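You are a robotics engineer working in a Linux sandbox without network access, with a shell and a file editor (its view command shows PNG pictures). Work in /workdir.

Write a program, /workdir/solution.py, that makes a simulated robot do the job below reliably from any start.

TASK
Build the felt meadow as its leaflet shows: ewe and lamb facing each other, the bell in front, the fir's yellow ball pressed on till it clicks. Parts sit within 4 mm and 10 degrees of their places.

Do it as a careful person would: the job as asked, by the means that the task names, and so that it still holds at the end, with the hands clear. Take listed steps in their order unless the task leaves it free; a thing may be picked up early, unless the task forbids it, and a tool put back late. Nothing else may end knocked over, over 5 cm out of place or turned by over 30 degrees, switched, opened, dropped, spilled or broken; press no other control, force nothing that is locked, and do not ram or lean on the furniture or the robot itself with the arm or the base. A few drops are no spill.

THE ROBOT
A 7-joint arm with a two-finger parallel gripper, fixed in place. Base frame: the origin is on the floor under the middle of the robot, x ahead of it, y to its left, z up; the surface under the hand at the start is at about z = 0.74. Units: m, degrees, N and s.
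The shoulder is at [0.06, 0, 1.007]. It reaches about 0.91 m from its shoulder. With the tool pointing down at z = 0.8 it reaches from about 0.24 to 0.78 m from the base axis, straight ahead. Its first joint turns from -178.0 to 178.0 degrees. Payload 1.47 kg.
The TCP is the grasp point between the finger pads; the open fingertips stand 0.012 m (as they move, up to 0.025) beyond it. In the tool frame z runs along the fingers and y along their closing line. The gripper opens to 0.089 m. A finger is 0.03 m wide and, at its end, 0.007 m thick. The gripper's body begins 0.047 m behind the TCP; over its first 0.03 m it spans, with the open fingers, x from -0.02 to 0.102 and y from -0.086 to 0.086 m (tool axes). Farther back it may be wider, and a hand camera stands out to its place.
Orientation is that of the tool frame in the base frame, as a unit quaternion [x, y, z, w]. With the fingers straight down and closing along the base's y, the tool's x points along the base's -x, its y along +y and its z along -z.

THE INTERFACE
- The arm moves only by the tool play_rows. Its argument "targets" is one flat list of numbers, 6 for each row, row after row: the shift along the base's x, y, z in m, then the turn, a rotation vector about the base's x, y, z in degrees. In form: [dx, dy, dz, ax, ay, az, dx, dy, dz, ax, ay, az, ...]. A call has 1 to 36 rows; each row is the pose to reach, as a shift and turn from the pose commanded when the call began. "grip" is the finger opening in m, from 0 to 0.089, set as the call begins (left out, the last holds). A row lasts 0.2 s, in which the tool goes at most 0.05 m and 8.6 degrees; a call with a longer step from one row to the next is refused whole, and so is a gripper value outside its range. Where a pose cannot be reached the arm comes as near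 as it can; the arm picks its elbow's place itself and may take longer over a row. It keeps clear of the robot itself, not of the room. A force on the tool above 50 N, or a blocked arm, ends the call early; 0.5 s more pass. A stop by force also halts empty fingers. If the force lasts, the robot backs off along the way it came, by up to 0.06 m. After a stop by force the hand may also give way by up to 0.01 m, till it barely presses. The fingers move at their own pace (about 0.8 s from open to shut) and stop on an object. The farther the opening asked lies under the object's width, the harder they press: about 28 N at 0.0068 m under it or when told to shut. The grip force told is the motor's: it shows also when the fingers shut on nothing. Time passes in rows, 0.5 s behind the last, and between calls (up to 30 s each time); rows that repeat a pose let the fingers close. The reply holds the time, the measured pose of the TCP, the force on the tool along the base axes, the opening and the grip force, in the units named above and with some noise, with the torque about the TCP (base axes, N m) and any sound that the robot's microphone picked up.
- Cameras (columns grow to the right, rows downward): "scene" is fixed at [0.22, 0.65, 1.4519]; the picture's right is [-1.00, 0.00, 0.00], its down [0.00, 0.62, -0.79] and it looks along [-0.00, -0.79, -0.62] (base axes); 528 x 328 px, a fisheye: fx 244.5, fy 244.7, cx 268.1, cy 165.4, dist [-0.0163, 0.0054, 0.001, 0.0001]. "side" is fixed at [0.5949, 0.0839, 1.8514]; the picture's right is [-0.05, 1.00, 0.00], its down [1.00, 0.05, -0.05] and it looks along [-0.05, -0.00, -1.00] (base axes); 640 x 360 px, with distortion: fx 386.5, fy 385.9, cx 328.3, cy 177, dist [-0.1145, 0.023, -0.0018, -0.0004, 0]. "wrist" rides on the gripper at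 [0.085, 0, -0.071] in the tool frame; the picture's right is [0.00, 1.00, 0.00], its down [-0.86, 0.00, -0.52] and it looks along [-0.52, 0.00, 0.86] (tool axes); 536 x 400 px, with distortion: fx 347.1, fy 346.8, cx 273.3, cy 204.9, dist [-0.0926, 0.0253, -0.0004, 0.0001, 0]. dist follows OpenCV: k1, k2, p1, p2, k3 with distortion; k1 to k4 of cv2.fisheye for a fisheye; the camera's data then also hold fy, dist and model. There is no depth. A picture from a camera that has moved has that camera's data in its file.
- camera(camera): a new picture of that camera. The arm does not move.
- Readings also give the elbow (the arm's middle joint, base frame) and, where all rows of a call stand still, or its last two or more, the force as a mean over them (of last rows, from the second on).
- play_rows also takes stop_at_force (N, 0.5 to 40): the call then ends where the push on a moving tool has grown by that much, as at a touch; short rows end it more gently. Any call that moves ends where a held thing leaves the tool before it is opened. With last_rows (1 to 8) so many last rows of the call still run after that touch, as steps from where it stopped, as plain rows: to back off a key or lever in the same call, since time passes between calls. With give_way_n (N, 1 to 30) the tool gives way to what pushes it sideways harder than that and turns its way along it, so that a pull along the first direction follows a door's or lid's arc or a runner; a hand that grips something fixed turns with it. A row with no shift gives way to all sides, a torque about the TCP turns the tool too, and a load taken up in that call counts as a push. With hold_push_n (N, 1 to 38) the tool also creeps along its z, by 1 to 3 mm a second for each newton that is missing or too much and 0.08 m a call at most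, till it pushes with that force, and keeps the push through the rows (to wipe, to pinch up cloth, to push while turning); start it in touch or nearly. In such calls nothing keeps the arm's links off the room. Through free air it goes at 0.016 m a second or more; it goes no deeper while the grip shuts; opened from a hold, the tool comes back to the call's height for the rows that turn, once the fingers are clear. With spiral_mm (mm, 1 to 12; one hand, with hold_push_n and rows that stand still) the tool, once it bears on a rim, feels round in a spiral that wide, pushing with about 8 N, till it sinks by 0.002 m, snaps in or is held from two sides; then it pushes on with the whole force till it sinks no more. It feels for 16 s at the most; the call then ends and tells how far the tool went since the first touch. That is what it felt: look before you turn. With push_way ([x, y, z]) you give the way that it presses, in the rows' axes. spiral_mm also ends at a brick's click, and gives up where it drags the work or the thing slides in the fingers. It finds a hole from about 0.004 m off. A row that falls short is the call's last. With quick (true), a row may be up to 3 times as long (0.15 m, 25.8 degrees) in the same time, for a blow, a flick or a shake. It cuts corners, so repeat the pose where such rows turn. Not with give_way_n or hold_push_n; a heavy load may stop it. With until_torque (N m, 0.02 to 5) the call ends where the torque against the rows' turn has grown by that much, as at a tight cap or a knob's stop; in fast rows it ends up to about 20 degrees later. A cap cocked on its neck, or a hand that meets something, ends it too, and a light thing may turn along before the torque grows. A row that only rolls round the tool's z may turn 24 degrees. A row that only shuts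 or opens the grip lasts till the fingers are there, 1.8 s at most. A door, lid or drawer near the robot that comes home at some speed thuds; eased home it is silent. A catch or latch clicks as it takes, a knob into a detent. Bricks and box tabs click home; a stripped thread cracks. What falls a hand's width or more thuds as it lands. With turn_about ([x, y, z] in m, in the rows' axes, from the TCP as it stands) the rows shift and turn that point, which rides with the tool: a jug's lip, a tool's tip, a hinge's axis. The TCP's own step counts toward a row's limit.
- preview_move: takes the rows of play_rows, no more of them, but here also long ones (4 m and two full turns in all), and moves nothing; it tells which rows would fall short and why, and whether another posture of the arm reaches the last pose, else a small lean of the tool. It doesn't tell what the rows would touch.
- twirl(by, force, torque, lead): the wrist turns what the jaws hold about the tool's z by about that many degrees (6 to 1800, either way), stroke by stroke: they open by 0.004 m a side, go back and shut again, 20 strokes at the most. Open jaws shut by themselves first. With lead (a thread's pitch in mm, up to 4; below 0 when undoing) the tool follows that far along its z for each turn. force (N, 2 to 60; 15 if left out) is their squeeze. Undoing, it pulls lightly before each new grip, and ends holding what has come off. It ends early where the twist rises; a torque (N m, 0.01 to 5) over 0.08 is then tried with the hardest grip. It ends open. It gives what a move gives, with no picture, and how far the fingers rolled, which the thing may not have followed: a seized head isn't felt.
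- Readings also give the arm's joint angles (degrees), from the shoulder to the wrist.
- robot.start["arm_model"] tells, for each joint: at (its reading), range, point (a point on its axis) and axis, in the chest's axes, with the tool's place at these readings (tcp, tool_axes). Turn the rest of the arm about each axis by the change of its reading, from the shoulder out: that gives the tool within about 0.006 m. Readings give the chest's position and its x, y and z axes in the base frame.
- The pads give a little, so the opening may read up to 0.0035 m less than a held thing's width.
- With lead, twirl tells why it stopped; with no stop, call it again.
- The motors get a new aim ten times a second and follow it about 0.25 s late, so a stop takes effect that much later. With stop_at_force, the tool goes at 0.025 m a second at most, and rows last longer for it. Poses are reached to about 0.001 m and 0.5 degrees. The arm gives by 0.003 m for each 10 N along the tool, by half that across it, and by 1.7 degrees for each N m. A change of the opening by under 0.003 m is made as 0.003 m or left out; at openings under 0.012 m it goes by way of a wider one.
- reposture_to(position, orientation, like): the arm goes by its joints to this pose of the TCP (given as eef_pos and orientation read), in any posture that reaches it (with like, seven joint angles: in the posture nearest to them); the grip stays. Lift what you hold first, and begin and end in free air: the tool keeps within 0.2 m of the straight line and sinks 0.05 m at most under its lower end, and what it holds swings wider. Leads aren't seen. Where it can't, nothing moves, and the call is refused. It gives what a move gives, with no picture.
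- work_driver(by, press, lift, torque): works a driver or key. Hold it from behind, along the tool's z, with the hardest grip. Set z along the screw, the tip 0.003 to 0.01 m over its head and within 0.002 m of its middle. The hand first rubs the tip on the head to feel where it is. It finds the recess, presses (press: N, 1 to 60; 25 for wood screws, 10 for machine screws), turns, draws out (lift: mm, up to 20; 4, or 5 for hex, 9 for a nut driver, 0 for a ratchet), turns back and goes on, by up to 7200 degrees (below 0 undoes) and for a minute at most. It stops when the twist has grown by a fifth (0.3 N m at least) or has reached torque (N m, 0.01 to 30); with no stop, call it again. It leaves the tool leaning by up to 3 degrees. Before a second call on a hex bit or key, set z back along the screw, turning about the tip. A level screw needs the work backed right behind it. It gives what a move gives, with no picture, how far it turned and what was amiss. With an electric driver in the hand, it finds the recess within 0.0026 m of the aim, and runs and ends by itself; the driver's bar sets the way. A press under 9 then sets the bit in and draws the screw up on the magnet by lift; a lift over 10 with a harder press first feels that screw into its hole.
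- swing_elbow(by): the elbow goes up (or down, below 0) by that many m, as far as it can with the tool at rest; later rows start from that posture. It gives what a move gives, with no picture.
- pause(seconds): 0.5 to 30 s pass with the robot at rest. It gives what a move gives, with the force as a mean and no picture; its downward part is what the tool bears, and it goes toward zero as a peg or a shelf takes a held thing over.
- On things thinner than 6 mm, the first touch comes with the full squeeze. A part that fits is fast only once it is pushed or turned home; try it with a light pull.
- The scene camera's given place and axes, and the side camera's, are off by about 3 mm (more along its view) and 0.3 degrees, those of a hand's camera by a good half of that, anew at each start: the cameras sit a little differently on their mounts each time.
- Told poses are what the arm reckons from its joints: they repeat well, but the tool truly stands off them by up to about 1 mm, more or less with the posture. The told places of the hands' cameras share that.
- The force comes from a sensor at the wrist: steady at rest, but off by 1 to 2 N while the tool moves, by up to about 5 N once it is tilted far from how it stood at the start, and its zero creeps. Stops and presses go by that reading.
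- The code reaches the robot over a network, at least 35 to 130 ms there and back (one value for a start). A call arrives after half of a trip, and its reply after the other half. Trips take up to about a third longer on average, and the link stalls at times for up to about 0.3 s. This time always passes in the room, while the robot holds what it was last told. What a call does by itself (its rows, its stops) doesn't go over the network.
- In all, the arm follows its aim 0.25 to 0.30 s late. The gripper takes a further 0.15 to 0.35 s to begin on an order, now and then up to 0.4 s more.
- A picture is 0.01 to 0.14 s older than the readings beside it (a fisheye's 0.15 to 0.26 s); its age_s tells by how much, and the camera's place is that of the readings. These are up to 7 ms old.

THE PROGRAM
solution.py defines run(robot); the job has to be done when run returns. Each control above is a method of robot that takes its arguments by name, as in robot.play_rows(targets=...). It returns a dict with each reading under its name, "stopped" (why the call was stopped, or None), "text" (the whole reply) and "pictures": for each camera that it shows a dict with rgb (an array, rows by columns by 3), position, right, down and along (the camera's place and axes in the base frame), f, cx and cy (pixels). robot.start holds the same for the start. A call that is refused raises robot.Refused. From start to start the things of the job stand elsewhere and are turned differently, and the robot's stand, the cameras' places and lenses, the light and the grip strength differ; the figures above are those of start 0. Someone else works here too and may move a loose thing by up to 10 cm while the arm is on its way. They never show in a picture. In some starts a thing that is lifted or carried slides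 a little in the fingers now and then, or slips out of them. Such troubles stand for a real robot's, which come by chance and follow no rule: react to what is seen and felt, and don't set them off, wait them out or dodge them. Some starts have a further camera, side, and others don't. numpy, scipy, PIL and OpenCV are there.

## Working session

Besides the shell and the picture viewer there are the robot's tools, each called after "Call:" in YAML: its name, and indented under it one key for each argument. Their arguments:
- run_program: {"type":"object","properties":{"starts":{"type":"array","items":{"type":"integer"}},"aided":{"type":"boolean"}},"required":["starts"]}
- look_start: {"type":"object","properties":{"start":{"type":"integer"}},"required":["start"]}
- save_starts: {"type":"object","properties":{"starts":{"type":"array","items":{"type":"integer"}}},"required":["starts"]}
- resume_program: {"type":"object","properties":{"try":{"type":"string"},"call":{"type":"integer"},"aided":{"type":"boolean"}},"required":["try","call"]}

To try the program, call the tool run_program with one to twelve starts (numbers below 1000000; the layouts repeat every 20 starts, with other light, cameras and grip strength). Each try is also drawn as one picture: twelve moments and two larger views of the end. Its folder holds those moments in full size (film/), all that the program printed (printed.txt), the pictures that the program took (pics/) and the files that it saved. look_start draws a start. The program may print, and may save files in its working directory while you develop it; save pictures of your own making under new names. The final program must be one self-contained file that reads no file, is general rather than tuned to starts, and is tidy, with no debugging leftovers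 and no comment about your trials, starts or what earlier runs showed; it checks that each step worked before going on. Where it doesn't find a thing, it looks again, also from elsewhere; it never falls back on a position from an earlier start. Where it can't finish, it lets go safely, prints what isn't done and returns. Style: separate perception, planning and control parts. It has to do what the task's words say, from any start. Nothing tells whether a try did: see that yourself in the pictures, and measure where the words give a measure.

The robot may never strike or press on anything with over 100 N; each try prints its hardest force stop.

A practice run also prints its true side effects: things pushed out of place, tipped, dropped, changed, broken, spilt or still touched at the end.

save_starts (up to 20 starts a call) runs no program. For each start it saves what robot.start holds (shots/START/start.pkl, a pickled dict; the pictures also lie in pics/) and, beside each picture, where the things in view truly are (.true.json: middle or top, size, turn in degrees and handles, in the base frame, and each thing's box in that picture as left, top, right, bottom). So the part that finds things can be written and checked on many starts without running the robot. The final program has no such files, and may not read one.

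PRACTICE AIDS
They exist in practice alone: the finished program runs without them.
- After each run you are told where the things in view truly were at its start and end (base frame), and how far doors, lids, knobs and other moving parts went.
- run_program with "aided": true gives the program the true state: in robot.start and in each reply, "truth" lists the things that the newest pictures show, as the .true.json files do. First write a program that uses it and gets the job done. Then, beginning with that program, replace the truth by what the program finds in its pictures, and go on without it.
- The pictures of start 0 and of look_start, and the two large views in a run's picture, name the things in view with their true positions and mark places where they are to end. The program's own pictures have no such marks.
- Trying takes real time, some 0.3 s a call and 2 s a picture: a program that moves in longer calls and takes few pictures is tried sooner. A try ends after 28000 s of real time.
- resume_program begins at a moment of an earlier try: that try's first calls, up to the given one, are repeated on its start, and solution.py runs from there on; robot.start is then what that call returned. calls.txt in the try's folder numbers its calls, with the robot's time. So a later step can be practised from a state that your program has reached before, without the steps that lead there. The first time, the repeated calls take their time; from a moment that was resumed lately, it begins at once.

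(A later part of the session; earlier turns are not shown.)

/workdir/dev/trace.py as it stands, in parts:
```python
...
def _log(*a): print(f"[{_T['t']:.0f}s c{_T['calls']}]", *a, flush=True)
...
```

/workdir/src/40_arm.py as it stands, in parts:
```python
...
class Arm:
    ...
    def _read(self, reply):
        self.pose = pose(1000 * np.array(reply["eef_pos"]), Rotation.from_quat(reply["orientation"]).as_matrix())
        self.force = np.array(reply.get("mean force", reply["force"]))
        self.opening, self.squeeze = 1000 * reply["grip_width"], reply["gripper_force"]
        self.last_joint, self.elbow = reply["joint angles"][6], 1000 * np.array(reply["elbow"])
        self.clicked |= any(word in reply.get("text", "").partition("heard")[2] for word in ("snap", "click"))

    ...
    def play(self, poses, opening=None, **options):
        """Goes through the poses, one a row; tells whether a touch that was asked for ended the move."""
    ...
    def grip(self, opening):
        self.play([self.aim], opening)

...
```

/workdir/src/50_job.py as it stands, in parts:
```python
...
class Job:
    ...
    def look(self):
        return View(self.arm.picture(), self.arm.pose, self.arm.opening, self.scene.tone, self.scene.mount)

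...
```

Call:
run_program:
  starts: [100,101,103,108,110,111,113,116,117,118]

```text
start 100: the program ran to its end; ended at 1104 s after 659 calls; force stops 0; side effects: none; picture: runs/033_start100/film.png
truly, at the start (base frame, m): meadow slab middle [0.566, 0.17, 0.761], turned -45.0 degrees; black leg middle [0.346, 0.177, 0.779], turned -45.0 degrees; black leg middle [0.377, 0.146, 0.779], turned -45.0 degrees; black leg middle [0.408, 0.115, 0.779], turned -45.0 degrees; black leg middle [0.439, 0.084, 0.779], turned -45.0 degrees; ewe body middle [0.4, 0.443, 0.785], turned 157.0 degrees; ewe head middle [0.307, 0.394, 0.763], turned -164.0 degrees; bell collar middle [0.4, 0.316, 0.76], turned -35.0 degrees; tail pompom middle [0.37, 0.231, 0.757], turned -113.0 degrees; brown leg middle [0.48, 0.043, 0.774], turned -45.0 degrees; brown leg middle [0.511, 0.012, 0.774], turned -45.0 degrees; brown leg middle [0.542, -0.019, 0.774], turned -45.0 degrees; brown leg middle [0.573, -0.05, 0.774], turned -45.0 degrees; lamb body middle [0.712, -0.209, 0.773], turned -79.0 degrees; lamb head middle [0.221, 0.346, 0.759], turned 1.0 degrees; fir trunk middle [0.672, -0.05, 0.816], turned -45.0 degrees
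truly, at the end (base frame, m): meadow slab middle [0.566, 0.17, 0.761], turned -45.0 degrees; black leg middle [0.49, 0.254, 0.785], turned -45.0 degrees; black leg middle [0.51, 0.273, 0.785], turned -29.0 degrees; black leg middle [0.523, 0.222, 0.785], turned -45.0 degrees; black leg middle [0.542, 0.241, 0.785], turned 0.0 degrees; ewe body middle [0.516, 0.248, 0.838], turned -46.0 degrees; ewe head middle [0.542, 0.223, 0.877], turned -46.0 degrees; bell collar middle [0.538, 0.226, 0.859], turned -46.0 degrees; tail pompom middle [0.493, 0.272, 0.86], turned -110.0 degrees; brown leg middle [0.543, 0.122, 0.78], turned -30.0 degrees; brown leg middle [0.557, 0.136, 0.78], turned -30.0 degrees; brown leg middle [0.568, 0.097, 0.78], turned -29.0 degrees; brown leg middle [0.582, 0.112, 0.78], turned -30.0 degrees; lamb body middle [0.565, 0.115, 0.818], turned 136.0 degrees; lamb head middle [0.542, 0.138, 0.844], turned 135.0 degrees; fir trunk middle [0.67, 0.115, 0.822], turned -32.0 degrees
Trouble with the ewe's body: the slab is not where it was
Trouble with the tail pompom: the fingers met something at the tail pompom
Trouble with the tail pompom: the fingers met something at the tail pompom
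Trouble with the yellow ball: the yellow ball is not in the hand as planned
Trouble with the yellow ball: the yellow ball is not where it was
Trouble with the yellow ball: the yellow ball is not where it was
The meadow is built.
[1104s c659] END cpu 94

start 101: the program ran to its end; ended at 1074 s after 617 calls; force stops 0; side effects: fm ball on the floor; picture: runs/033_start101/film.png
truly, at the start (base frame, m): meadow slab middle [0.566, 0.241, 0.761], turned -45.0 degrees; black leg middle [0.346, 0.248, 0.779], turned -45.0 degrees; black leg middle [0.377, 0.217, 0.779], turned -45.0 degrees; black leg middle [0.408, 0.186, 0.779], turned -45.0 degrees; black leg middle [0.439, 0.155, 0.779], turned -45.0 degrees; ewe body middle [0.448, 0.471, 0.785], turned 22.0 degrees; ewe head middle [0.351, 0.511, 0.763], turned -179.0 degrees; bell collar middle [0.4, 0.386, 0.76], turned -35.0 degrees; tail pompom middle [0.324, 0.277, 0.757], turned 149.0 degrees; brown leg middle [0.48, 0.114, 0.774], turned -45.0 degrees; brown leg middle [0.511, 0.083, 0.774], turned -45.0 degrees; brown leg middle [0.542, 0.052, 0.774], turned -45.0 degrees; brown leg middle [0.573, 0.021, 0.774], turned -45.0 degrees; lamb body middle [0.665, -0.127, 0.775], turned -68.0 degrees; lamb head middle [0.235, 0.386, 0.761], turned -44.0 degrees; fir trunk middle [0.672, 0.021, 0.816], turned -45.0 degrees
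truly, at the end (base frame, m): meadow slab middle [0.566, 0.241, 0.761], turned -45.0 degrees; black leg middle [0.49, 0.325, 0.785], turned -61.0 degrees; ewe body middle [0.516, 0.319, 0.838], turned -45.0 degrees; ewe head middle [0.541, 0.294, 0.877], turned -46.0 degrees; bell collar middle [0.538, 0.297, 0.859], turned -45.0 degrees; tail pompom middle [0.492, 0.343, 0.86], turned 144.0 degrees; lamb body middle [0.564, 0.186, 0.818], turned 135.0 degrees; lamb head middle [0.541, 0.209, 0.844], turned 135.0 degrees; fir trunk middle [0.67, 0.186, 0.822], turned -31.0 degrees; largest fir tier middle [0.67, 0.186, 0.805], turned -31.0 degrees; large fir tier middle [0.669, 0.187, 0.825], turned -45.0 degrees; small fir tier middle [0.67, 0.187, 0.845], turned 36.0 degrees; smallest fir tier middle [0.67, 0.186, 0.865], turned 59.0 degrees; felt top ball middle [0.893, -0.118, 0.009], turned 130.0 degrees; yellow t-shirt middle [0.173, 0.545, 0.769], its own corners (two of the hem, then the upper outer ends) [[0.156, 0.484, 0.742], [0.117, 0.538, 0.742], [0.1, 0.591, 0.744], [0.209, 0.547, 0.741]], the middle of its top edge [0.129, 0.588, 0.767], 21% lying open
one
Trouble with the yellow ball: the yellow ball is not where it was
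Trouble with the yellow ball: the yellow ball is not where it was
Trouble with the yellow ball: the yellow ball is not where it was
Trouble with the yellow ball: the yellow ball is not where it was
Trouble with the yellow ball: the yellow ball is not where it was
Trouble with the yellow ball: the yellow ball is not where it was
Trouble with the yellow ball: the yellow ball is not where it was
Trouble with the yellow ball: the yellow ball is not where it was
Trouble with the yellow ball: the yellow ball is not where it was
Stopped: the yellow ball could not be put in its place
Not done: yellow ball
[1073s c616] END cpu 130

start 103: the program ran to its end; ended at 921 s after 552 calls; force stops 0; side effects: none; picture: runs/033_start103/film.png
truly, at the start (base frame, m): meadow slab middle [0.456, 0.318, 0.761], turned 140.0 degrees; black leg middle [0.204, 0.319, 0.779], turned -45.0 degrees; black leg middle [0.235, 0.288, 0.779], turned -45.0 degrees; black leg middle [0.266, 0.257, 0.779], turned -45.0 degrees; black leg middle [0.298, 0.226, 0.779], turned -45.0 degrees; ewe body middle [0.257, 0.604, 0.785], turned 141.0 degrees; ewe head middle [0.12, 0.538, 0.759], turned -104.0 degrees; bell collar middle [0.258, 0.457, 0.76], turned -35.0 degrees; tail pompom middle [0.208, 0.45, 0.757], turned 158.0 degrees; brown leg middle [0.432, 0.091, 0.774], turned -45.0 degrees; lamb body middle [0.53, -0.041, 0.775], turned 160.0 degrees; lamb head middle [0.081, 0.45, 0.761], turned -42.0 degrees; fir trunk middle [0.53, 0.092, 0.816], turned -45.0 degrees; largest fir tier middle [0.64, 0.089, 0.759], turned -45.0 degrees; large fir tier middle [0.64, 0.209, 0.759], turned -45.0 degrees; small fir tier middle [0.694, 0.17, 0.759], turned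 -131.0 degrees
truly, at the end (base frame, m): meadow slab middle [0.456, 0.318, 0.761], turned 140.0 degrees; black leg middle [0.538, 0.24, 0.785], turned -87.0 degrees; black leg middle [0.521, 0.219, 0.785], turned -55.0 degrees; black leg middle [0.503, 0.27, 0.785], turned -55.0 degrees; black leg middle [0.486, 0.249, 0.785], turned -54.0 degrees; ewe body middle [0.512, 0.244, 0.838], turned 141.0 degrees; ewe head middle [0.485, 0.267, 0.877], turned 140.0 degrees; bell collar middle [0.488, 0.264, 0.859], turned 141.0 degrees; tail pompom middle [0.538, 0.223, 0.86], turned 108.0 degrees; brown leg middle [0.435, 0.374, 0.78], turned -28.0 degrees; lamb body middle [0.453, 0.372, 0.818], turned -40.0 degrees; lamb head middle [0.478, 0.351, 0.844], turned -40.0 degrees; fir trunk middle [0.348, 0.363, 0.822], turned -22.0 degrees; largest fir tier middle [0.348, 0.362, 0.805], turned 4.0 degrees; large fir tier middle [0.348, 0.363, 0.825], turned -11.0 degrees; small fir tier middle [0.348, 0.363, 0.845], turned -91.0 degrees
Trouble with the lamb's body: the lamb's body is not where it was
The meadow is built.
[921s c552] END cpu 79

start 108: the program ran to its end; ended at 948 s after 513 calls; force stops 0; side effects: none; picture: runs/033_start108/film.png
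truly, at the start (base frame, m): meadow slab middle [0.46, 0.346, 0.761], turned -45.0 degrees; black leg middle [0.302, 0.292, 0.779], turned -45.0 degrees; black leg middle [0.333, 0.261, 0.779], turned -45.0 degrees; ewe body middle [0.267, 0.648, 0.785], turned 171.0 degrees; ewe head middle [0.358, 0.557, 0.763], turned 10.0 degrees; bell collar middle [0.294, 0.492, 0.76], turned -35.0 degrees; tail pompom middle [0.093, 0.543, 0.748], turned 38.0 degrees; brown leg middle [0.374, 0.22, 0.774], turned -45.0 degrees; brown leg middle [0.405, 0.189, 0.774], turned -45.0 degrees; brown leg middle [0.436, 0.158, 0.774], turned -45.0 degrees; brown leg middle [0.467, 0.127, 0.774], turned -45.0 degrees; lamb body middle [0.513, 0.015, 0.775], turned -89.0 degrees; lamb head middle [0.184, 0.434, 0.761], turned -119.0 degrees; fir trunk middle [0.566, 0.127, 0.816], turned -45.0 degrees; largest fir tier middle [0.675, 0.124, 0.759], turned -45.0 degrees; large fir tier middle [0.675, 0.244, 0.759], turned -45.0 degrees
truly, at the end (base frame, m): meadow slab middle [0.46, 0.347, 0.761], turned -45.0 degrees; black leg middle [0.404, 0.45, 0.785], turned -45.0 degrees; black leg middle [0.417, 0.399, 0.785], turned -44.0 degrees; black leg middle [0.436, 0.418, 0.785], turned -45.0 degrees; ewe body middle [0.41, 0.424, 0.838], turned -45.0 degrees; ewe head middle [0.355, 0.565, 0.763], turned 26.0 degrees; bell collar middle [0.294, 0.492, 0.76], turned -35.0 degrees; tail pompom middle [0.49, 0.511, 0.748], turned -53.0 degrees; lamb body middle [0.458, 0.292, 0.818], turned 135.0 degrees; lamb head middle [0.184, 0.434, 0.761], turned -119.0 degrees; fir trunk middle [0.566, 0.127, 0.816], turned -45.0 degrees; largest fir tier middle [0.675, 0.124, 0.759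], turned -45.0 degrees; large fir tier middle [0.675, 0.244, 0.759], turned -45.0 degrees; small fir tier middle [0.75, 0.144, 0.759], turned 22.0 degrees; smallest fir tier middle [0.605, 0.172, 0.759], turned 89.0 degrees; felt top ball middle [0.612, 0.1, 0.758], turned -121.0 degrees
truly, parts that move: red buttons drawer slides from 0 (shut) to 129 (open) mm: 0 at the start, 0 to 0 on the way, 0 at the end; red beads drawer slides from 0 (shut) to 129 (open) mm: 0 at the start, 0 to 0 on the way, 0 at the end
mpom
Trouble with the tail pompom: the fingers met something at the tail pompom
Trouble with the tail pompom: the fingers met something at the tail pompom
Trouble with the tail pompom: the fingers met something at the tail pompom
Trouble with the tail pompom: stopped in row 1: the held thing left the tool; the commanded pose is now the measured one
Trouble with the tail pompom: the tail pompom does not sit in its place
Trouble with the tail pompom: there is no way to grip the tail pompom
Stopped: the tail pompom could not be put in its place
Not done: tail pompom, collar, ewe's head, lamb's head, trunk, largest tier, large tier, small tier, smallest tier, yellow ball
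[948s c512] END cpu 143

start 110: the program ran to its end; ended at 878 s after 549 calls; force stops 0; side effects: none; picture: runs/033_start110/film.png
truly, at the start (base frame, m): meadow slab middle [0.46, 0.276, 0.761], turned -45.0 degrees; black leg middle [0.24, 0.284, 0.779], turned -45.0 degrees; black leg middle [0.271, 0.252, 0.779], turned -45.0 degrees; black leg middle [0.302, 0.221, 0.779], turned -45.0 degrees; black leg middle [0.333, 0.19, 0.779], turned -45.0 degrees; ewe body middle [0.269, 0.539, 0.785], turned 141.0 degrees; ewe head middle [0.124, 0.431, 0.763], turned -73.0 degrees; bell collar middle [0.294, 0.422, 0.76], turned -35.0 degrees; tail pompom middle [0.235, 0.441, 0.757], turned 128.0 degrees; brown leg middle [0.374, 0.149, 0.774], turned -45.0 degrees; brown leg middle [0.405, 0.118, 0.774], turned -45.0 degrees; brown leg middle [0.436, 0.087, 0.774], turned -45.0 degrees; brown leg middle [0.467, 0.056, 0.774], turned -45.0 degrees; lamb body middle [0.573, -0.081, 0.775], turned -62.0 degrees; lamb head middle [0.176, 0.375, 0.761], turned 158.0 degrees; fir trunk middle [0.566, 0.057, 0.816], turned -45.0 degrees
truly, at the end (base frame, m): meadow slab middle [0.46, 0.276, 0.761], turned -45.0 degrees; black leg middle [0.384, 0.36, 0.785], turned -60.0 degrees; black leg middle [0.403, 0.38, 0.785], turned -31.0 degrees; black leg middle [0.436, 0.347, 0.785], turned -30.0 degrees; ewe body middle [0.41, 0.354, 0.838], turned -45.0 degrees; ewe head middle [0.435, 0.328, 0.877], turned -45.0 degrees; bell collar middle [0.432, 0.332, 0.859], turned -45.0 degrees; tail pompom middle [0.386, 0.378, 0.86], turned 106.0 degrees; brown leg middle [0.451, 0.243, 0.78], turned 1.0 degrees; brown leg middle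 [0.476, 0.218, 0.78], turned -32.0 degrees; lamb body middle [0.459, 0.221, 0.818], turned 135.0 degrees; lamb head middle [0.436, 0.244, 0.844], turned 133.0 degrees; fir trunk middle [0.564, 0.222, 0.822], turned -30.0 degrees; largest fir tier middle [0.563, 0.222, 0.805], turned -22.0 degrees; large fir tier middle [0.564, 0.221, 0.825], turned -42.0 degrees; small fir tier middle [0.564, 0.222, 0.845], turned -114.0 degrees
The meadow is built.
[878s c550] END cpu 60

start 111: the program ran to its end; ended at 940 s after 549 calls; force stops 0; side effects: none; picture: runs/033_start111/film.png
truly, at the start (base frame, m): meadow slab middle [0.566, 0.382, 0.761], turned -45.0 degrees; black leg middle [0.346, 0.39, 0.779], turned -45.0 degrees; black leg middle [0.377, 0.359, 0.779], turned -45.0 degrees; black leg middle [0.408, 0.328, 0.779], turned -45.0 degrees; black leg middle [0.439, 0.296, 0.779], turned -45.0 degrees; ewe body middle [0.42, 0.626, 0.785], turned -37.0 degrees; ewe head middle [0.234, 0.55, 0.763], turned -40.0 degrees; bell collar middle [0.4, 0.528, 0.76], turned -35.0 degrees; tail pompom middle [0.346, 0.586, 0.757], turned 24.0 degrees; brown leg middle [0.48, 0.255, 0.774], turned -45.0 degrees; brown leg middle [0.511, 0.224, 0.774], turned -45.0 degrees; brown leg middle [0.542, 0.193, 0.774], turned -45.0 degrees; brown leg middle [0.573, 0.162, 0.774], turned -45.0 degrees; lamb body middle [0.644, 0.048, 0.775], turned -2.0 degrees; lamb head middle [0.331, 0.498, 0.761], turned -22.0 degrees; fir trunk middle [0.672, 0.163, 0.816], turned -45.0 degrees
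truly, at the end (base frame, m): meadow slab middle [0.566, 0.382, 0.761], turned -45.0 degrees; black leg middle [0.49, 0.467, 0.785], turned -60.0 degrees; black leg middle [0.509, 0.486, 0.785], turned -46.0 degrees; ewe body middle [0.516, 0.46, 0.838], turned -44.0 degrees; ewe head middle [0.542, 0.435, 0.877], turned -44.0 degrees; bell collar middle [0.539, 0.438, 0.859], turned -45.0 degrees; tail pompom middle [0.492, 0.484, 0.86], turned -1.0 degrees; brown leg middle [0.557, 0.349, 0.78], turned -1.0 degrees; brown leg middle [0.582, 0.324, 0.78], turned -31.0 degrees; lamb body middle [0.565, 0.327, 0.818], turned 135.0 degrees; lamb head middle [0.542, 0.35, 0.844], turned 135.0 degrees; fir trunk middle [0.67, 0.328, 0.822], turned -31.0 degrees; largest fir tier middle [0.67, 0.328, 0.805], turned -30.0 degrees; large fir tier middle [0.67, 0.328, 0.825], turned -42.0 degrees; small fir tier middle [0.67, 0.329, 0.845], turned -57.0 degrees; smallest fir tier middle [0.67, 0.329, 0.865], turned 143.0 degrees
The meadow is built.
[940s c549] END cpu 84

start 113: the program ran to its end; ended at 1159 s after 684 calls; force stops 0; side effects: none; picture: runs/033_start113/film.png
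truly, at the start (base frame, m): meadow slab middle [0.602, 0.374, 0.761], turned -48.0 degrees; black leg middle [0.381, 0.354, 0.779], turned -45.0 degrees; black leg middle [0.412, 0.323, 0.779], turned -45.0 degrees; black leg middle [0.443, 0.292, 0.779], turned -45.0 degrees; black leg middle [0.474, 0.261, 0.779], turned -45.0 degrees; ewe body middle [0.451, 0.607, 0.785], turned -27.0 degrees; ewe head middle [0.275, 0.548, 0.754], turned 47.0 degrees; bell collar middle [0.435, 0.492, 0.76], turned -35.0 degrees; tail pompom middle [0.32, 0.394, 0.757], turned -45.0 degrees; brown leg middle [0.515, 0.22, 0.774], turned -45.0 degrees; brown leg middle [0.547, 0.189, 0.774], turned -45.0 degrees; brown leg middle [0.578, 0.158, 0.774], turned -45.0 degrees; lamb body middle [0.653, 0.031, 0.775], turned -176.0 degrees; lamb head middle [0.28, 0.452, 0.761], turned 27.0 degrees; fir trunk middle [0.707, 0.128, 0.816], turned -45.0 degrees; largest fir tier middle [0.817, 0.124, 0.759], turned -45.0 degrees
truly, at the end (base frame, m): meadow slab middle [0.602, 0.374, 0.761], turned -48.0 degrees; black leg middle [0.532, 0.462, 0.785], turned -48.0 degrees; black leg middle [0.552, 0.48, 0.785], turned -18.0 degrees; black leg middle [0.563, 0.428, 0.785], turned -33.0 degrees; black leg middle [0.583, 0.446, 0.785], turned -33.0 degrees; ewe body middle [0.558, 0.454, 0.838], turned -47.0 degrees; bell collar middle [0.579, 0.431, 0.859], turned -47.0 degrees; tail pompom middle [0.534, 0.479, 0.86], turned -54.0 degrees; lamb body middle [0.598, 0.318, 0.818], turned 132.0 degrees; lamb head middle [0.576, 0.343, 0.844], turned 131.0 degrees; fir trunk middle [0.703, 0.313, 0.822], turned -48.0 degrees; largest fir tier middle [0.703, 0.313, 0.805],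 turned -26.0 degrees; large fir tier middle [0.703, 0.314, 0.825], turned -118.0 degrees; small fir tier middle [0.703, 0.314, 0.845], turned 78.0 degrees; smallest fir tier middle [0.704, 0.314, 0.865], turned -118.0 degrees; felt top ball middle [0.443, 0.291, 0.773], turned -173.0 degrees
Trouble with the yellow ball: stopped in row 5: the held thing left the tool; the commanded pose is now the measured one
Trouble with the yellow ball: the grip on the yellow ball is not as planned
Trouble with the yellow ball: stopped in row 1: the held thing left the tool; the commanded pose is now the measured one
Trouble with the yellow ball: the yellow ball is not in the hand as planned
Trouble with the yellow ball: stopped in row 7: the held thing left the tool; the commanded pose is now the measured one
Trouble with the yellow ball: the grip on the yellow ball is not as planned
Stopped: the yellow ball could not be put in its place
Not done: yellow ball
[1158s c678] END cpu 93

start 116: the program ran to its end; ended at 950 s after 584 calls; force stops 0; side effects: none; picture: runs/033_start116/film.png
truly, at the start (base frame, m): meadow slab middle [0.53, 0.347, 0.761], turned -45.0 degrees; black leg middle [0.31, 0.354, 0.779], turned -45.0 degrees; black leg middle [0.341, 0.323, 0.779], turned -45.0 degrees; black leg middle [0.373, 0.292, 0.779], turned -45.0 degrees; black leg middle [0.404, 0.261, 0.779], turned -45.0 degrees; ewe body middle [0.36, 0.634, 0.785], turned 103.0 degrees; ewe head middle [0.309, 0.544, 0.763], turned -57.0 degrees; bell collar middle [0.364, 0.492, 0.76], turned -35.0 degrees; tail pompom middle [0.22, 0.467, 0.757], turned -170.0 degrees; brown leg middle [0.445, 0.22, 0.774], turned -45.0 degrees; brown leg middle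 [0.476, 0.189, 0.774], turned -45.0 degrees; brown leg middle [0.507, 0.158, 0.774], turned -45.0 degrees; brown leg middle [0.538, 0.127, 0.774], turned -45.0 degrees; lamb body middle [0.65, -0.056, 0.773], turned 10.0 degrees; lamb head middle [0.278, 0.437, 0.761], turned -136.0 degrees; fir trunk middle [0.636, 0.128, 0.816], turned -45.0 degrees
truly, at the end (base frame, m): meadow slab middle [0.53, 0.347, 0.761], turned -45.0 degrees; black leg middle [0.455, 0.431, 0.785], turned -60.0 degrees; black leg middle [0.474, 0.45, 0.785], turned -46.0 degrees; black leg middle [0.487, 0.399, 0.785], turned -45.0 degrees; black leg middle [0.506, 0.418, 0.785], turned -30.0 degrees; ewe body middle [0.481, 0.425, 0.838], turned -46.0 degrees; ewe head middle [0.506, 0.399, 0.877], turned -46.0 degrees; bell collar middle [0.502, 0.402, 0.859], turned -46.0 degrees; tail pompom middle [0.457, 0.449, 0.86], turned 163.0 degrees; brown leg middle [0.521, 0.313, 0.78], turned 0.0 degrees; brown leg middle [0.546, 0.289, 0.78], turned -30.0 degrees; lamb body middle [0.53, 0.292, 0.818], turned 135.0 degrees; lamb head middle [0.506, 0.315, 0.844], turned 135.0 degrees; fir trunk middle [0.635, 0.292, 0.822], turned -30.0 degrees; largest fir tier middle [0.634, 0.293, 0.805], turned -25.0 degrees; large fir tier middle [0.635, 0.292, 0.825], turned -133.0 degrees
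Trouble with the yellow ball: stopped in row 1: the held thing left the tool; the commanded pose is now the measured one
Trouble with the yellow ball: the yellow ball is not where it was
The meadow is built.
[950s c584] END cpu 90

start 117: the program ran to its end; ended at 856 s after 540 calls; force stops 0; side effects: none; picture: runs/033_start117/film.png
truly, at the start (base frame, m): meadow slab middle [0.424, 0.311, 0.761], turned -45.0 degrees; black leg middle [0.204, 0.319, 0.779], turned -45.0 degrees; black leg middle [0.235, 0.288, 0.779], turned -45.0 degrees; black leg middle [0.266, 0.257, 0.779], turned -45.0 degrees; black leg middle [0.298, 0.226, 0.779], turned -45.0 degrees; ewe body middle [0.32, 0.526, 0.785], turned -88.0 degrees; ewe head middle [0.093, 0.429, 0.763], turned 113.0 degrees; bell collar middle [0.258, 0.457, 0.76], turned -35.0 degrees; tail pompom middle [0.159, 0.361, 0.757], turned -50.0 degrees; brown leg middle [0.339, 0.185, 0.774], turned -45.0 degrees; lamb body middle [0.536, -0.064, 0.775], turned 111.0 degrees; lamb head middle [0.213, 0.39, 0.761], turned 106.0 degrees; fir trunk middle [0.53, 0.092, 0.816], turned -45.0 degrees; largest fir tier middle [0.64, 0.089, 0.759], turned -45.0 degrees; large fir tier middle [0.752, 0.142, 0.759], turned 11.0 degrees; small fir tier middle [0.38, 0.081, 0.759], turned 23.0 degrees
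truly, at the end (base frame, m): meadow slab middle [0.424, 0.311, 0.761], turned -45.0 degrees; black leg middle [0.349, 0.396, 0.785], turned -60.0 degrees; black leg middle [0.368, 0.415, 0.785], turned -45.0 degrees; black leg middle [0.381, 0.363, 0.785], turned -45.0 degrees; black leg middle [0.4, 0.383, 0.785], turned -45.0 degrees; ewe body middle [0.374, 0.389, 0.838], turned -45.0 degrees; ewe head middle [0.4, 0.364, 0.877], turned -44.0 degrees; bell collar middle [0.397, 0.367, 0.859], turned -45.0 degrees; tail pompom middle [0.351, 0.413, 0.86], turned -67.0 degrees; brown leg middle [0.415, 0.278, 0.78], turned -1.0 degrees; brown leg middle [0.44, 0.253, 0.78], turned -31.0 degrees; lamb body middle [0.423, 0.256, 0.818], turned 136.0 degrees; lamb head middle [0.399, 0.279, 0.844], turned 135.0 degrees; fir trunk middle [0.528, 0.257, 0.822], turned -31.0 degrees; largest fir tier middle [0.528, 0.257, 0.805], turned -23.0 degrees; large fir tier middle [0.528, 0.258, 0.825], turned -16.0 degrees
Trouble with the yellow ball: the grip on the yellow ball is not as planned
The meadow is built.
[856s c540] END cpu 76

start 118: the program ran to its end; ended at 944 s after 588 calls; force stops 0; side effects: none; picture: runs/033_start118/film.png
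truly, at the start (base frame, m): meadow slab middle [0.53, 0.205, 0.761], turned -45.0 degrees; black leg middle [0.31, 0.213, 0.779], turned -45.0 degrees; black leg middle [0.341, 0.182, 0.779], turned -45.0 degrees; black leg middle [0.373, 0.151, 0.779], turned -45.0 degrees; black leg middle [0.404, 0.12, 0.779], turned -45.0 degrees; ewe body middle [0.364, 0.482, 0.785], turned -180.0 degrees; ewe head middle [0.213, 0.384, 0.763], turned -135.0 degrees; bell collar middle [0.364, 0.351, 0.76], turned -35.0 degrees; tail pompom middle [0.398, 0.404, 0.757], turned 151.0 degrees; brown leg middle [0.445, 0.079, 0.774], turned -45.0 degrees; brown leg middle [0.476, 0.048, 0.774], turned -45.0 degrees; brown leg middle [0.507, 0.016, 0.774], turned -45.0 degrees; brown leg middle [0.538, -0.015, 0.774], turned -45.0 degrees; lamb body middle [0.587, -0.112, 0.775], turned -77.0 degrees; lamb head middle [0.236, 0.304, 0.761], turned -90.0 degrees; fir trunk middle [0.636, -0.014, 0.816], turned -45.0 degrees
truly, at the end (base frame, m): meadow slab middle [0.53, 0.205, 0.761], turned -45.0 degrees; black leg middle [0.455, 0.29, 0.785], turned -60.0 degrees; black leg middle [0.474, 0.309, 0.785], turned -30.0 degrees; black leg middle [0.488, 0.257, 0.785], turned -45.0 degrees; black leg middle [0.507, 0.277, 0.785], turned -15.0 degrees; ewe body middle [0.481, 0.284, 0.838], turned -45.0 degrees; ewe head middle [0.506, 0.258, 0.877], turned -45.0 degrees; bell collar middle [0.503, 0.262, 0.859], turned -45.0 degrees; tail pompom middle [0.457, 0.307, 0.86], turned 134.0 degrees; brown leg middle [0.522, 0.172, 0.78], turned 13.0 degrees; brown leg middle [0.546, 0.147, 0.78], turned -33.0 degrees; lamb body middle [0.529, 0.15, 0.818], turned 135.0 degrees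; lamb head middle [0.506, 0.173, 0.844], turned 135.0 degrees; fir trunk middle [0.634, 0.151, 0.822], turned -32.0 degrees; largest fir tier middle [0.634, 0.151, 0.805], turned -34.0 degrees; large fir tier middle [0.634, 0.151, 0.825], turned -64.0 degrees
Trouble with the lamb's body: stopped in row 6: the held thing left the tool; the commanded pose is now the measured one
Trouble with the lamb's body: stopped in row 5: the held thing left the tool; the commanded pose is now the measured one
Trouble with the yellow ball: stopped in row 3: the held thing left the tool; the commanded pose is now the measured one
The meadow is built.
[944s c587] END cpu 76
```

```bash
cd /workdir; for s in 100 101 103 110 111 113 116 117 118; do echo "== $s"; sed -n '/update yellow ball/,$p' runs/033_start$s/log.txt | grep -v "update\|base\|raise\|^Trouble\|seated [^y]" | head -14 | sed -e 's/ \+/ /g' -e 's/\[ /[/g' -e 's/ \]/]/g' -e 's/ r\[[^]]*\]//' -e 's/stopped in row//' -e 's/the held thing left the tool; the commanded pose is now the measured one/LEFT/' -e 's/yellow ball//' | cut -c1-150; done
```

```text
== 100
[982s c586] TAKE  h0 at[0. 0. 18.6] ang[52.8 0. -0.] w20.3 gf0.1
[986s c588] NOHOLD w20.3 gf0.0 for 22.0
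[995s c593] PARKED
[1044s c620] TAKE  h0 at[-4. 0. 18.6] ang[33.3 -0. 0.] w20.7 gf1.0
[1046s c622] v108 held d[-0.5 -0.1 0.6] m0.92/0.82/0.79 
[1059s c631] ease True short0.0 F[1.6, 1.6, 1.7, 1.5, 1.6, 1.6, 1.6] lean[0.8 -0.5] w20.7
[1066s c636] v109 seated  ok d[-0.3 1. 1.7] m1.00/0.99/0.89 
[1082s c648] HEARD : snap
[1084s c649] PRESSED  click True
[1089s c652] v110 seated  ok d[-0.7 0.9 0.3] m1.00/0.98/0.91 
[1099s c658] v113 seated  ok d[-0.9 0.3 -1.3] m1.00/0.99/0.91 
[1099s c658] REVIEWED []
The meadow is built.
[1104s c659] END cpu 94
== 101
[845s c505] STOP  1: LEFT [739.8 -22.3 775.3] [-1. -0.8 0.6] ['take', 'holds', 'rest']
[852s c508] HEARD : thud
Stopped: the  could not be put in its place
Not done: 
[1073s c616] END cpu 130
== 103
[854s c508] TAKE  h0 at[0. 0. 18.6] ang[-60.8 -0. 0.] w20.4 gf0.6
[856s c510] v85 held d[-0.6 0. 1.1] m0.91/0.88/0.79 
[872s c522] ease True short0.0 F[0.7, 0.5, 0.5, 0.6, 0.6, 0.5, 0.6] lean[0.5 0.4] w20.4
[880s c527] v86 seated  ok d[-0.2 0.2 1.] m1.00/0.98/0.90 
[898s c541] HEARD : snap
[900s c542] PRESSED  click True
[904s c545] v87 seated  ok d[-0.1 0.5 1.6] m1.00/0.98/0.91 
[916s c551] v90 seated  ok d[0. 0.1 0.4] m1.00/0.96/0.86 
[916s c551] REVIEWED []
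The meadow is built.
[921s c552] END cpu 79
== 110
[813s c508] TAKE  h0 at[0. 0. 18.6] ang[46.5 -0. -0.] w20.4 gf1.0
[817s c511] v80 held d[-0.5 -0.1 1.] m0.91/0.82/0.76 
[830s c520] ease True short0.0 F[-0.2, -0.3, -0.3, -0.2, -0.2, -0.2, -0.1] lean[1.1 -0.1] w20.4
[836s c525] v81 seated  ok d[-0. 0.6 2.4] m1.00/0.99/0.82 
[853s c537] HEARD : snap
[854s c538] PRESSED  click True
[859s c541] v82 seated  ok d[-0.8 0.3 -0.8] m1.00/0.98/0.91 
[870s c547] v85 seated  ok d[-0.8 0.2 -1.1] m1.00/0.98/0.91 
[870s c547] REVIEWED ['collar']
The meadow is built.
[878s c550] END cpu 60
== 111
[874s c503] TAKE  h0 at[-4. 0. 18.6] ang[40.9 -7.5 -0.] w20.4 gf0.8
[876s c505] v87 held d[-0.1 0. -0.5] m0.91/0.83/0.88 
[889s c514] ease True short0.0 F[0.6, 0.2, 0.4, 0.3, 0.3, 0.4, 0.5] lean[0.2 0.5] w20.4
[896s c519] v88 seated  ok d[0.3 -0.4 2.1] m1.00/0.99/0.88 
[918s c536] HEARD : snap
[919s c537] PRESSED  click True
[924s c540] v89 seated  ok d[0.6 -0.6 1.5] m1.00/0.99/0.93 
[932s c546] v92 seated  ok d[0.5 -0.5 -0.2] m1.00/0.98/0.93 
[932s c546] REVIEWED ['collar']
The meadow is built.
[940s c549] END cpu 84
== 113
[766s c483] TAKE  h0 at[4. 0. 21.4] ang[44.9 -7.5 0.] w20.4 gf1.5
[768s c484] STOP  5: LEFT [721. 188.3 887.5] [0.7 0.3 0.] ['fill', 'step', 'put', 'sight', 'travel']
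[809s c507] TAKE  h0 at[4. 0. 23.4] ang[27.9 -32. 0.5] w20.8 gf0.9
[819s c511] PARKED
[837s c518] UNWOUND
[855s c529] NOHOLD w20.4 gf0.0 for 22.0
[891s c548] TAKE  h0 at[-4. 0. 23.4] ang[-64.7 -57.3 2.5] w20.4 gf1.6
[897s c549] UNWOUND
[905s c553] PARKED
[931s c568] STOP  1: LEFT [398.5 413.2 777.6] [0.3 0.1 -0.2] ['build', 'fill', 'step', 'take']
[937s c571] HEARD : thud
[969s c587] TAKE  h0 at[-11.5 0. 23.4] ang[32.4 -0.6 18.6] w20.4 gf0.1
[978s c591] PARKED
[982s c592] UNWOUND
== 116
[851s c518] STOP  1: LEFT [661. 77.1 775.3] [0.4 -0.2 0.1] ['build', 'fill', 'step', 'take']
[858s c521] HEARD : thud
[884s c538] TAKE  h0 at[-4. 0. 18.6] ang[37.6 -7.5 -0.] w20.8 gf0.9
[887s c540] v90 held d[-0.8 -0.1 0.8] m0.93/0.83/0.92 
[902s c552] ease True short0.0 F[-0.1, -0.3, -0.2, -0.2, -0.2, -0.1, -0.1] lean[-0.3 0.4] w20.8
[909s c557] v91 seated  ok d[0.4 -0.4 2.1] m1.00/0.99/0.87 
[926s c571] HEARD : snap
[927s c572] PRESSED  click True
[932s c575] v92 seated  ok d[0.8 -0. 0.5] m1.00/0.99/0.91 
[943s c581] v95 seated  ok d[0.4 0.2 0.4] m1.00/0.98/0.91 
[943s c581] REVIEWED ['collar']
The meadow is built.
[950s c584] END cpu 90
== 117
[757s c473] NOHOLD w20.3 gf0.0 for 22.0
[788s c494] TAKE  h0 at[0. 0. 18.6] ang[-76.2 0. -0.] w20.9 gf1.9
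[790s c496] v83 held d[-0.7 0. 0.8] m0.92/0.83/0.71 
[805s c508] ease True short0.0 F[-0.2, 0.1, 0.3, 0.2, 0.0, 0.1, -0.1] lean[0.7 0.3] w20.9
[812s c513] v84 seated  ok d[0.9 0.6 2.9] m1.00/0.98/0.92 
[815s c515] v85 seated  ok d[-0.5 -0. 0.8] m1.00/0.99/0.91 
[831s c527] HEARD : snap
[832s c528] PRESSED  click True
[837s c531] v86 seated  ok d[-0.2 0.1 -0.3] m1.00/0.99/0.93 
[848s c537] v89 seated  ok d[-0.4 0.2 -0.8] m1.00/0.98/0.90 
[848s c537] REVIEWED ['collar']
The meadow is built.
[856s c540] END cpu 76
== 118
[845s c521] STOP  3: LEFT [677.1 -61.3 789.9] [-0.1 -0.2 0.1] ['fill', 'step', 'take', 'slide', 'travel']
[877s c542] TAKE  h0 at[0. 0. 18.6] ang[-42.7 -0. -0.] w20.7 gf0.6
[880s c544] v102 held d[-0.8 -0. 1.3] m0.92/0.86/0.69 
[892s c554] ease True short0.0 F[0.6, 0.5, 0.4, 0.4, 0.5, 0.4, 0.5] lean[0.3 -0.7] w20.7
[900s c559] v103 seated  ok d[1.1 0.7 4.1] m1.00/0.99/0.89 
[902s c561] v104 seated  ok d[0.1 0.8 2.5] m1.00/0.99/0.80 
[920s c574] HEARD : snap
[921s c575] PRESSED  click True
[926s c578] v105 seated  ok d[0.3 0.7 0.6] m1.00/0.99/0.89 
[936s c584] v108 seated  ok d[0.3 0.7 0.] m1.00/0.98/0.91 
[936s c584] REVIEWED ['collar']
The meadow is built.
[944s c587] END cpu 76
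```

```bash
cd /workdir && for s in 100 101 116 117 118; do echo "== $s"; sed -n '/update yellow ball/,$p' runs/033_start$s/log.txt | grep -v "base\|^Trouble\|seated [^y]" | head -11 | sed -e 's/ \+/ /g' -e 's/\[ /[/g' -e 's/ \]/]/g' -e 's/ r\[[^]]*\]//' -e 's/stopped in row//' -e 's/the held thing left the tool; the commanded pose is.*/LEFT/' -e 's/yellow ball//' | cut -c1-110; done; sed -n '500,510p' runs/033_start101/calls.txt
```

```text
== 100
[958s c570] v99 update  False d[0.3 -0.2 -0.] tilt0 m1.00/0.95/0.94 
[961s c573] v100 update  False d[0.2 -0.3 0.] tilt0 m1.00/0.95/0.92 m1.00/0.96/0.94 
[967s c576] v101 update  True d[0.1 -0.1 -0.] tilt0 m1.00/0.96/0.92 m1.00/0.96/0.95 
[982s c586] TAKE  h0 at[0. 0. 18.6] ang[52.8 0. -0.] w20.3 gf0.1
[986s c588] NOHOLD w20.3 gf0.0 for 22.0
[986s c588] raise the  is not in the hand as planned ['run', 'build', 'fill', 'step', 'put', 'sight']
[995s c593] PARKED
[1000s c596] raise the  is not where it was ['build', 'fill', 'step', 'approach', 'update']
[1006s c599] v103 update  False d[0.7 -0. -0.] tilt0 m1.00/0.95/0.95 
[1009s c602] raise the  is not where it was ['build', 'fill', 'step', 'approach', 'update']
[1016s c606] v105 update  False d[-0.5 -0.1 0.] tilt0 m1.00/0.95/0.95 
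== 101
[824s c492] v83 update  False d[0.5 0.2 0.] tilt0 m1.00/0.95/0.94 
[828s c495] v84 update  False d[0.3 -0. -0.] tilt0 m1.00/0.95/0.91 m1.00/0.96/0.94 
[834s c498] v85 update  True d[-0.2 0.2 -0.1] tilt0 m1.00/0.96/0.94 m1.00/0.95/0.91 
[845s c505] STOP  1: LEFT
[845s c505] raise  1: LEFT
[852s c508] HEARD : thud
[852s c509] raise the  is not where it was ['build', 'fill', 'step', 'approach', 'update']
[881s c526] raise the  is not where it was ['build', 'fill', 'step', 'approach', 'update']
[896s c533] raise the  is not where it was ['build', 'fill', 'step', 'approach', 'update']
[931s c550] raise the  is not where it was ['build', 'fill', 'step', 'approach', 'update']
[951s c557] raise the  is not where it was ['build', 'fill', 'step', 'approach', 'update']
== 116
[831s c505] v83 update  False d[-0.6 1.7 -0.] tilt0 m1.00/0.96/0.95 
[834s c508] v84 update  False d[-0. -0.2 0.] tilt0 m1.00/0.95/0.95 m1.00/0.97/0.91 
[840s c511] v85 update  True d[0.3 -0.4 0.2] tilt0 m1.00/0.97/0.90 m1.00/0.95/0.83 
[851s c518] STOP  1: LEFT
[851s c518] raise  1: LEFT
[858s c521] HEARD : thud
[858s c522] raise the  is not where it was ['build', 'fill', 'step', 'approach', 'update']
[862s c525] v87 update  False d[0. -0.5 -0.] tilt0 m1.00/0.96/0.91 
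[866s c528] v88 update  False d[-0.1 0.5 0.] tilt0 m1.00/0.95/0.85 m1.00/0.97/0.93 
[872s c531] v89 update  True d[0.4 0.2 0.2] tilt0 m1.00/0.97/0.90 m1.00/0.95/0.89 
[884s c538] TAKE  h0 at[-4. 0. 18.6] ang[37.6 -7.5 -0.] w20.8 gf0.9
== 117
[735s c457] v77 update  False d[1.2 -0.4 -0.] tilt0 m1.00/0.96/0.96 
[738s c460] v78 update  False d[-0.1 -0. 0.] tilt0 m1.00/0.96/0.96 m1.00/0.97/0.94 
[744s c463] v79 update  True d[-0.2 0.1 -0.] tilt0 m1.00/0.96/0.95 m1.00/0.96/0.94 
[757s c473] NOHOLD w20.3 gf0.0 for 22.0
[759s c474] raise the grip on the  is not as planned ['run', 'build', 'fill', 'step', 'take']
[765s c478] v80 update  False d[0.3 -0.2 0.] tilt0 m1.00/0.95/0.97 
[768s c481] v81 update  False d[0.1 -0.1 -0.] tilt0 m1.00/0.95/0.94 m1.00/0.96/0.96 
[775s c484] v82 update  True d[-0. 0.1 -0.] tilt0 m1.00/0.97/0.96 m1.00/0.96/0.95 
[788s c494] TAKE  h0 at[0. 0. 18.6] ang[-76.2 0. -0.] w20.9 gf1.9
[790s c496] v83 held d[-0.7 0. 0.8] m0.92/0.83/0.71 
[805s c508] ease True short0.0 F[-0.2, 0.1, 0.3, 0.2, 0.0, 0.1, -0.1] lean[0.7 0.3] w20.9
== 118
[822s c507] v94 update  False d[0. -1.2 0.] tilt0 m1.00/0.96/0.95 
[826s c510] v95 update  False d[0. -0. -0.] tilt0 m1.00/0.96/0.95 m1.00/0.95/0.92 
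[832s c513] v96 update  True d[-0.2 -0.1 -0.1] tilt0 m1.00/0.95/0.93 m1.00/0.97/0.96 
[845s c521] STOP  3: LEFT
[845s c521] raise  3: LEFT
[858s c529] v99 update  False d[0.1 -0. 0.] tilt0 m1.00/0.95/0.96 
[860s c532] v100 update  False d[-0.1 -0. 0.] tilt0 m1.00/0.95/0.97 m1.00/0.96/0.92 
[866s c535] v101 update  True d[-0.2 0.2 -0.1] tilt0 m1.00/0.96/0.94 m1.00/0.96/0.90 
[877s c542] TAKE  h0 at[0. 0. 18.6] ang[-42.7 -0. -0.] w20.7 gf0.6
[880s c544] v102 held d[-0.8 -0. 1.3] m0.92/0.86/0.69 
[892s c554] ease True short0.0 F[0.6, 0.5, 0.4, 0.4, 0.5, 0.4, 0.5] lean[0.3 -0.7] w20.7
500 836.2 s play_rows
501 837.9 s play_rows
502 839.0 s play_rows
503 840.9 s play_rows
504 842.4 s play_rows
505 844.4 s play_rows
506 845.0 s play_rows
507 846.2 s play_rows
508 849.7 s play_rows
509 851.6 s play_rows
510 851.7 s camera
```

```bash
cd /workdir && cat > tmp/e.py <<'E'
def series(n=7):
    s=f"{arm.opening:.1f}/{arm.squeeze}"
    for k in range(n):
        try: arm.play([arm.aim]); s+=f" {arm.opening:.1f}/{arm.squeeze}"
        except Dropped: s+=f" LEFT{arm.opening:.1f}/{arm.squeeze}"
    return s
first=True
for steps in [(20.2,),(20.2,),(20.2,),(24,20.2),(24,20.2),(24,20.2),(19.2,),(19.2,),(19.2,),(18.3,),(18.3,),(18.3,),(23,19.2),(23,19.2)]:
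    for c in steps:
        try: arm.grip(c)
        except Dropped: _log('LEFT in grip')
    if first: job.look()
    _log(steps,series())
    if first: job.look()
    first=False
    arm.grip(38); arm._read(robot.pause(seconds=4))
E
python dev/resume.py 033_start101 85 tmp/e.py 3000
```

```text
picture call 498
```

Call:
resume_program:
  try: "033_start101"
  call: 504

```text
start 101: the program ran to its end; ended at 1041 s after 147 calls; force stops 0; side effects: none; picture: runs/034_start101/film.png
truly, at the start (base frame, m): meadow slab middle [0.566, 0.241, 0.761], turned -45.0 degrees; black leg middle [0.346, 0.248, 0.779], turned -45.0 degrees; black leg middle [0.377, 0.217, 0.779], turned -45.0 degrees; black leg middle [0.408, 0.186, 0.779], turned -45.0 degrees; black leg middle [0.439, 0.155, 0.779], turned -45.0 degrees; ewe body middle [0.448, 0.471, 0.785], turned 22.0 degrees; ewe head middle [0.351, 0.511, 0.763], turned -179.0 degrees; bell collar middle [0.4, 0.386, 0.76], turned -35.0 degrees; tail pompom middle [0.324, 0.277, 0.757], turned 149.0 degrees; brown leg middle [0.48, 0.114, 0.774], turned -45.0 degrees; brown leg middle [0.511, 0.083, 0.774], turned -45.0 degrees; brown leg middle [0.542, 0.052, 0.774], turned -45.0 degrees; brown leg middle [0.573, 0.021, 0.774], turned -45.0 degrees; lamb body middle [0.665, -0.127, 0.775], turned -68.0 degrees; lamb head middle [0.235, 0.386, 0.761], turned -44.0 degrees; fir trunk middle [0.672, 0.021, 0.816], turned -45.0 degrees
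truly, at the end (base frame, m): meadow slab middle [0.566, 0.241, 0.761], turned -45.0 degrees; black leg middle [0.49, 0.325, 0.785], turned -61.0 degrees; ewe body middle [0.516, 0.319, 0.838], turned -45.0 degrees; ewe head middle [0.541, 0.294, 0.877], turned -46.0 degrees; bell collar middle [0.538, 0.297, 0.859], turned -45.0 degrees; tail pompom middle [0.492, 0.343, 0.86], turned 144.0 degrees; lamb body middle [0.564, 0.186, 0.818], turned 135.0 degrees; lamb head middle [0.541, 0.209, 0.844], turned 135.0 degrees; fir trunk middle [0.67, 0.186, 0.822], turned -31.0 degrees; largest fir tier middle [0.67, 0.186, 0.805], turned -31.0 degrees; large fir tier middle [0.669, 0.187, 0.825], turned -45.0 degrees; small fir tier middle [0.67, 0.187, 0.845], turned 36.0 degrees; smallest fir tier middle [0.67, 0.186, 0.865], turned 59.0 degrees; felt top ball middle [0.74, -0.022, 0.758], turned 91.0 degrees; red buttons drawer middle [0.958, -0.173, 0.818], slid to 0.0 (shut 0.0, open 0.129); red beads drawer middle [0.958, -0.173, 0.91], slid to 0.0 (shut 0.0, open 0.129)
truly, parts that move: red buttons drawer slides from 0 (shut) to 129 (open) mm: 0 at the start, 0 to 0 on the way, 0 at the end; red beads drawer slides from 0 (shut) to 129 (open) mm: 0 at the start, 0 to 0 on the way, 0 at the end
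[1041s c133] END cpu 1
```

```bash
cd /workdir && grep -v "raise\|STOP" runs/034_start101/log.txt | cut -c1-160
```

```text
[850s c9] (20.2,) 18.5/0.1 LEFT20.8/1.2 20.5/0.5 20.5/1.4 20.5/1.3 20.5/1.5 20.5/1.3 20.5/1.6
[864s c19] (20.2,) 19.5/2.3 19.5/2.4 19.5/2.8 19.5/1.9 19.5/2.8 19.5/2.2 19.5/2.4 19.5/2.7
[873s c21] LEFT in grip
[879s c28] (20.2,) 20.8/0.4 21.3/1.2 21.3/0.8 21.3/0.7 21.3/1.0 21.3/0.3 21.3/1.0 21.3/1.3
[894s c38] (24, 20.2) 20.5/1.8 20.5/1.2 20.5/1.0 20.5/1.4 20.5/0.8 20.5/1.0 20.5/1.3 20.5/1.0
[903s c41] LEFT in grip
[909s c48] (24, 20.2) 20.8/0.8 20.8/0.9 20.8/0.8 20.8/0.5 20.8/1.1 20.8/1.1 20.8/0.3 20.8/0.9
[924s c58] (24, 20.2) 20.5/2.3 20.5/1.3 20.5/1.3 20.5/1.0 20.5/1.7 20.5/1.2 20.5/1.6 20.5/1.2
[937s c67] (19.2,) 18.0/17.7 LEFT27.5/1.1 20.0/2.3 20.0/2.3 20.0/2.2 20.0/2.0 20.0/2.0 20.0/2.5
[951s c76] (19.2,) 20.0/1.6 20.0/2.3 20.0/2.3 20.0/2.6 20.0/2.3 20.0/2.7 20.0/1.9 20.0/2.5
[964s c85] (19.2,) 19.5/2.8 19.5/3.0 19.5/3.1 19.5/2.8 19.5/3.0 19.5/3.1 19.5/2.9 19.5/2.5
[978s c94] (18.3,) 19.5/3.3 19.5/2.6 19.5/2.9 19.5/2.8 19.5/2.5 19.5/2.7 19.5/3.5 19.5/2.6
[991s c103] (18.3,) 19.5/1.9 19.5/3.6 19.5/2.6 19.5/3.3 19.5/3.3 19.5/2.8 19.5/2.8 19.5/2.3
[1005s c112] (18.3,) 19.5/2.9 19.5/2.7 19.5/2.7 19.5/3.0 19.5/2.9 19.5/2.8 19.5/2.7 19.5/2.5
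[1020s c122] (23, 19.2) 20.0/1.9 20.0/1.9 20.0/2.0 20.0/1.7 20.0/2.2 20.0/1.9 20.0/2.2 20.0/2.1
[1035s c132] (23, 19.2) 20.0/2.3 20.0/2.4 20.0/2.4 20.0/2.4 20.0/3.1 20.0/2.9 20.0/1.7 20.0/2.6
[1041s c133] END cpu 1
```

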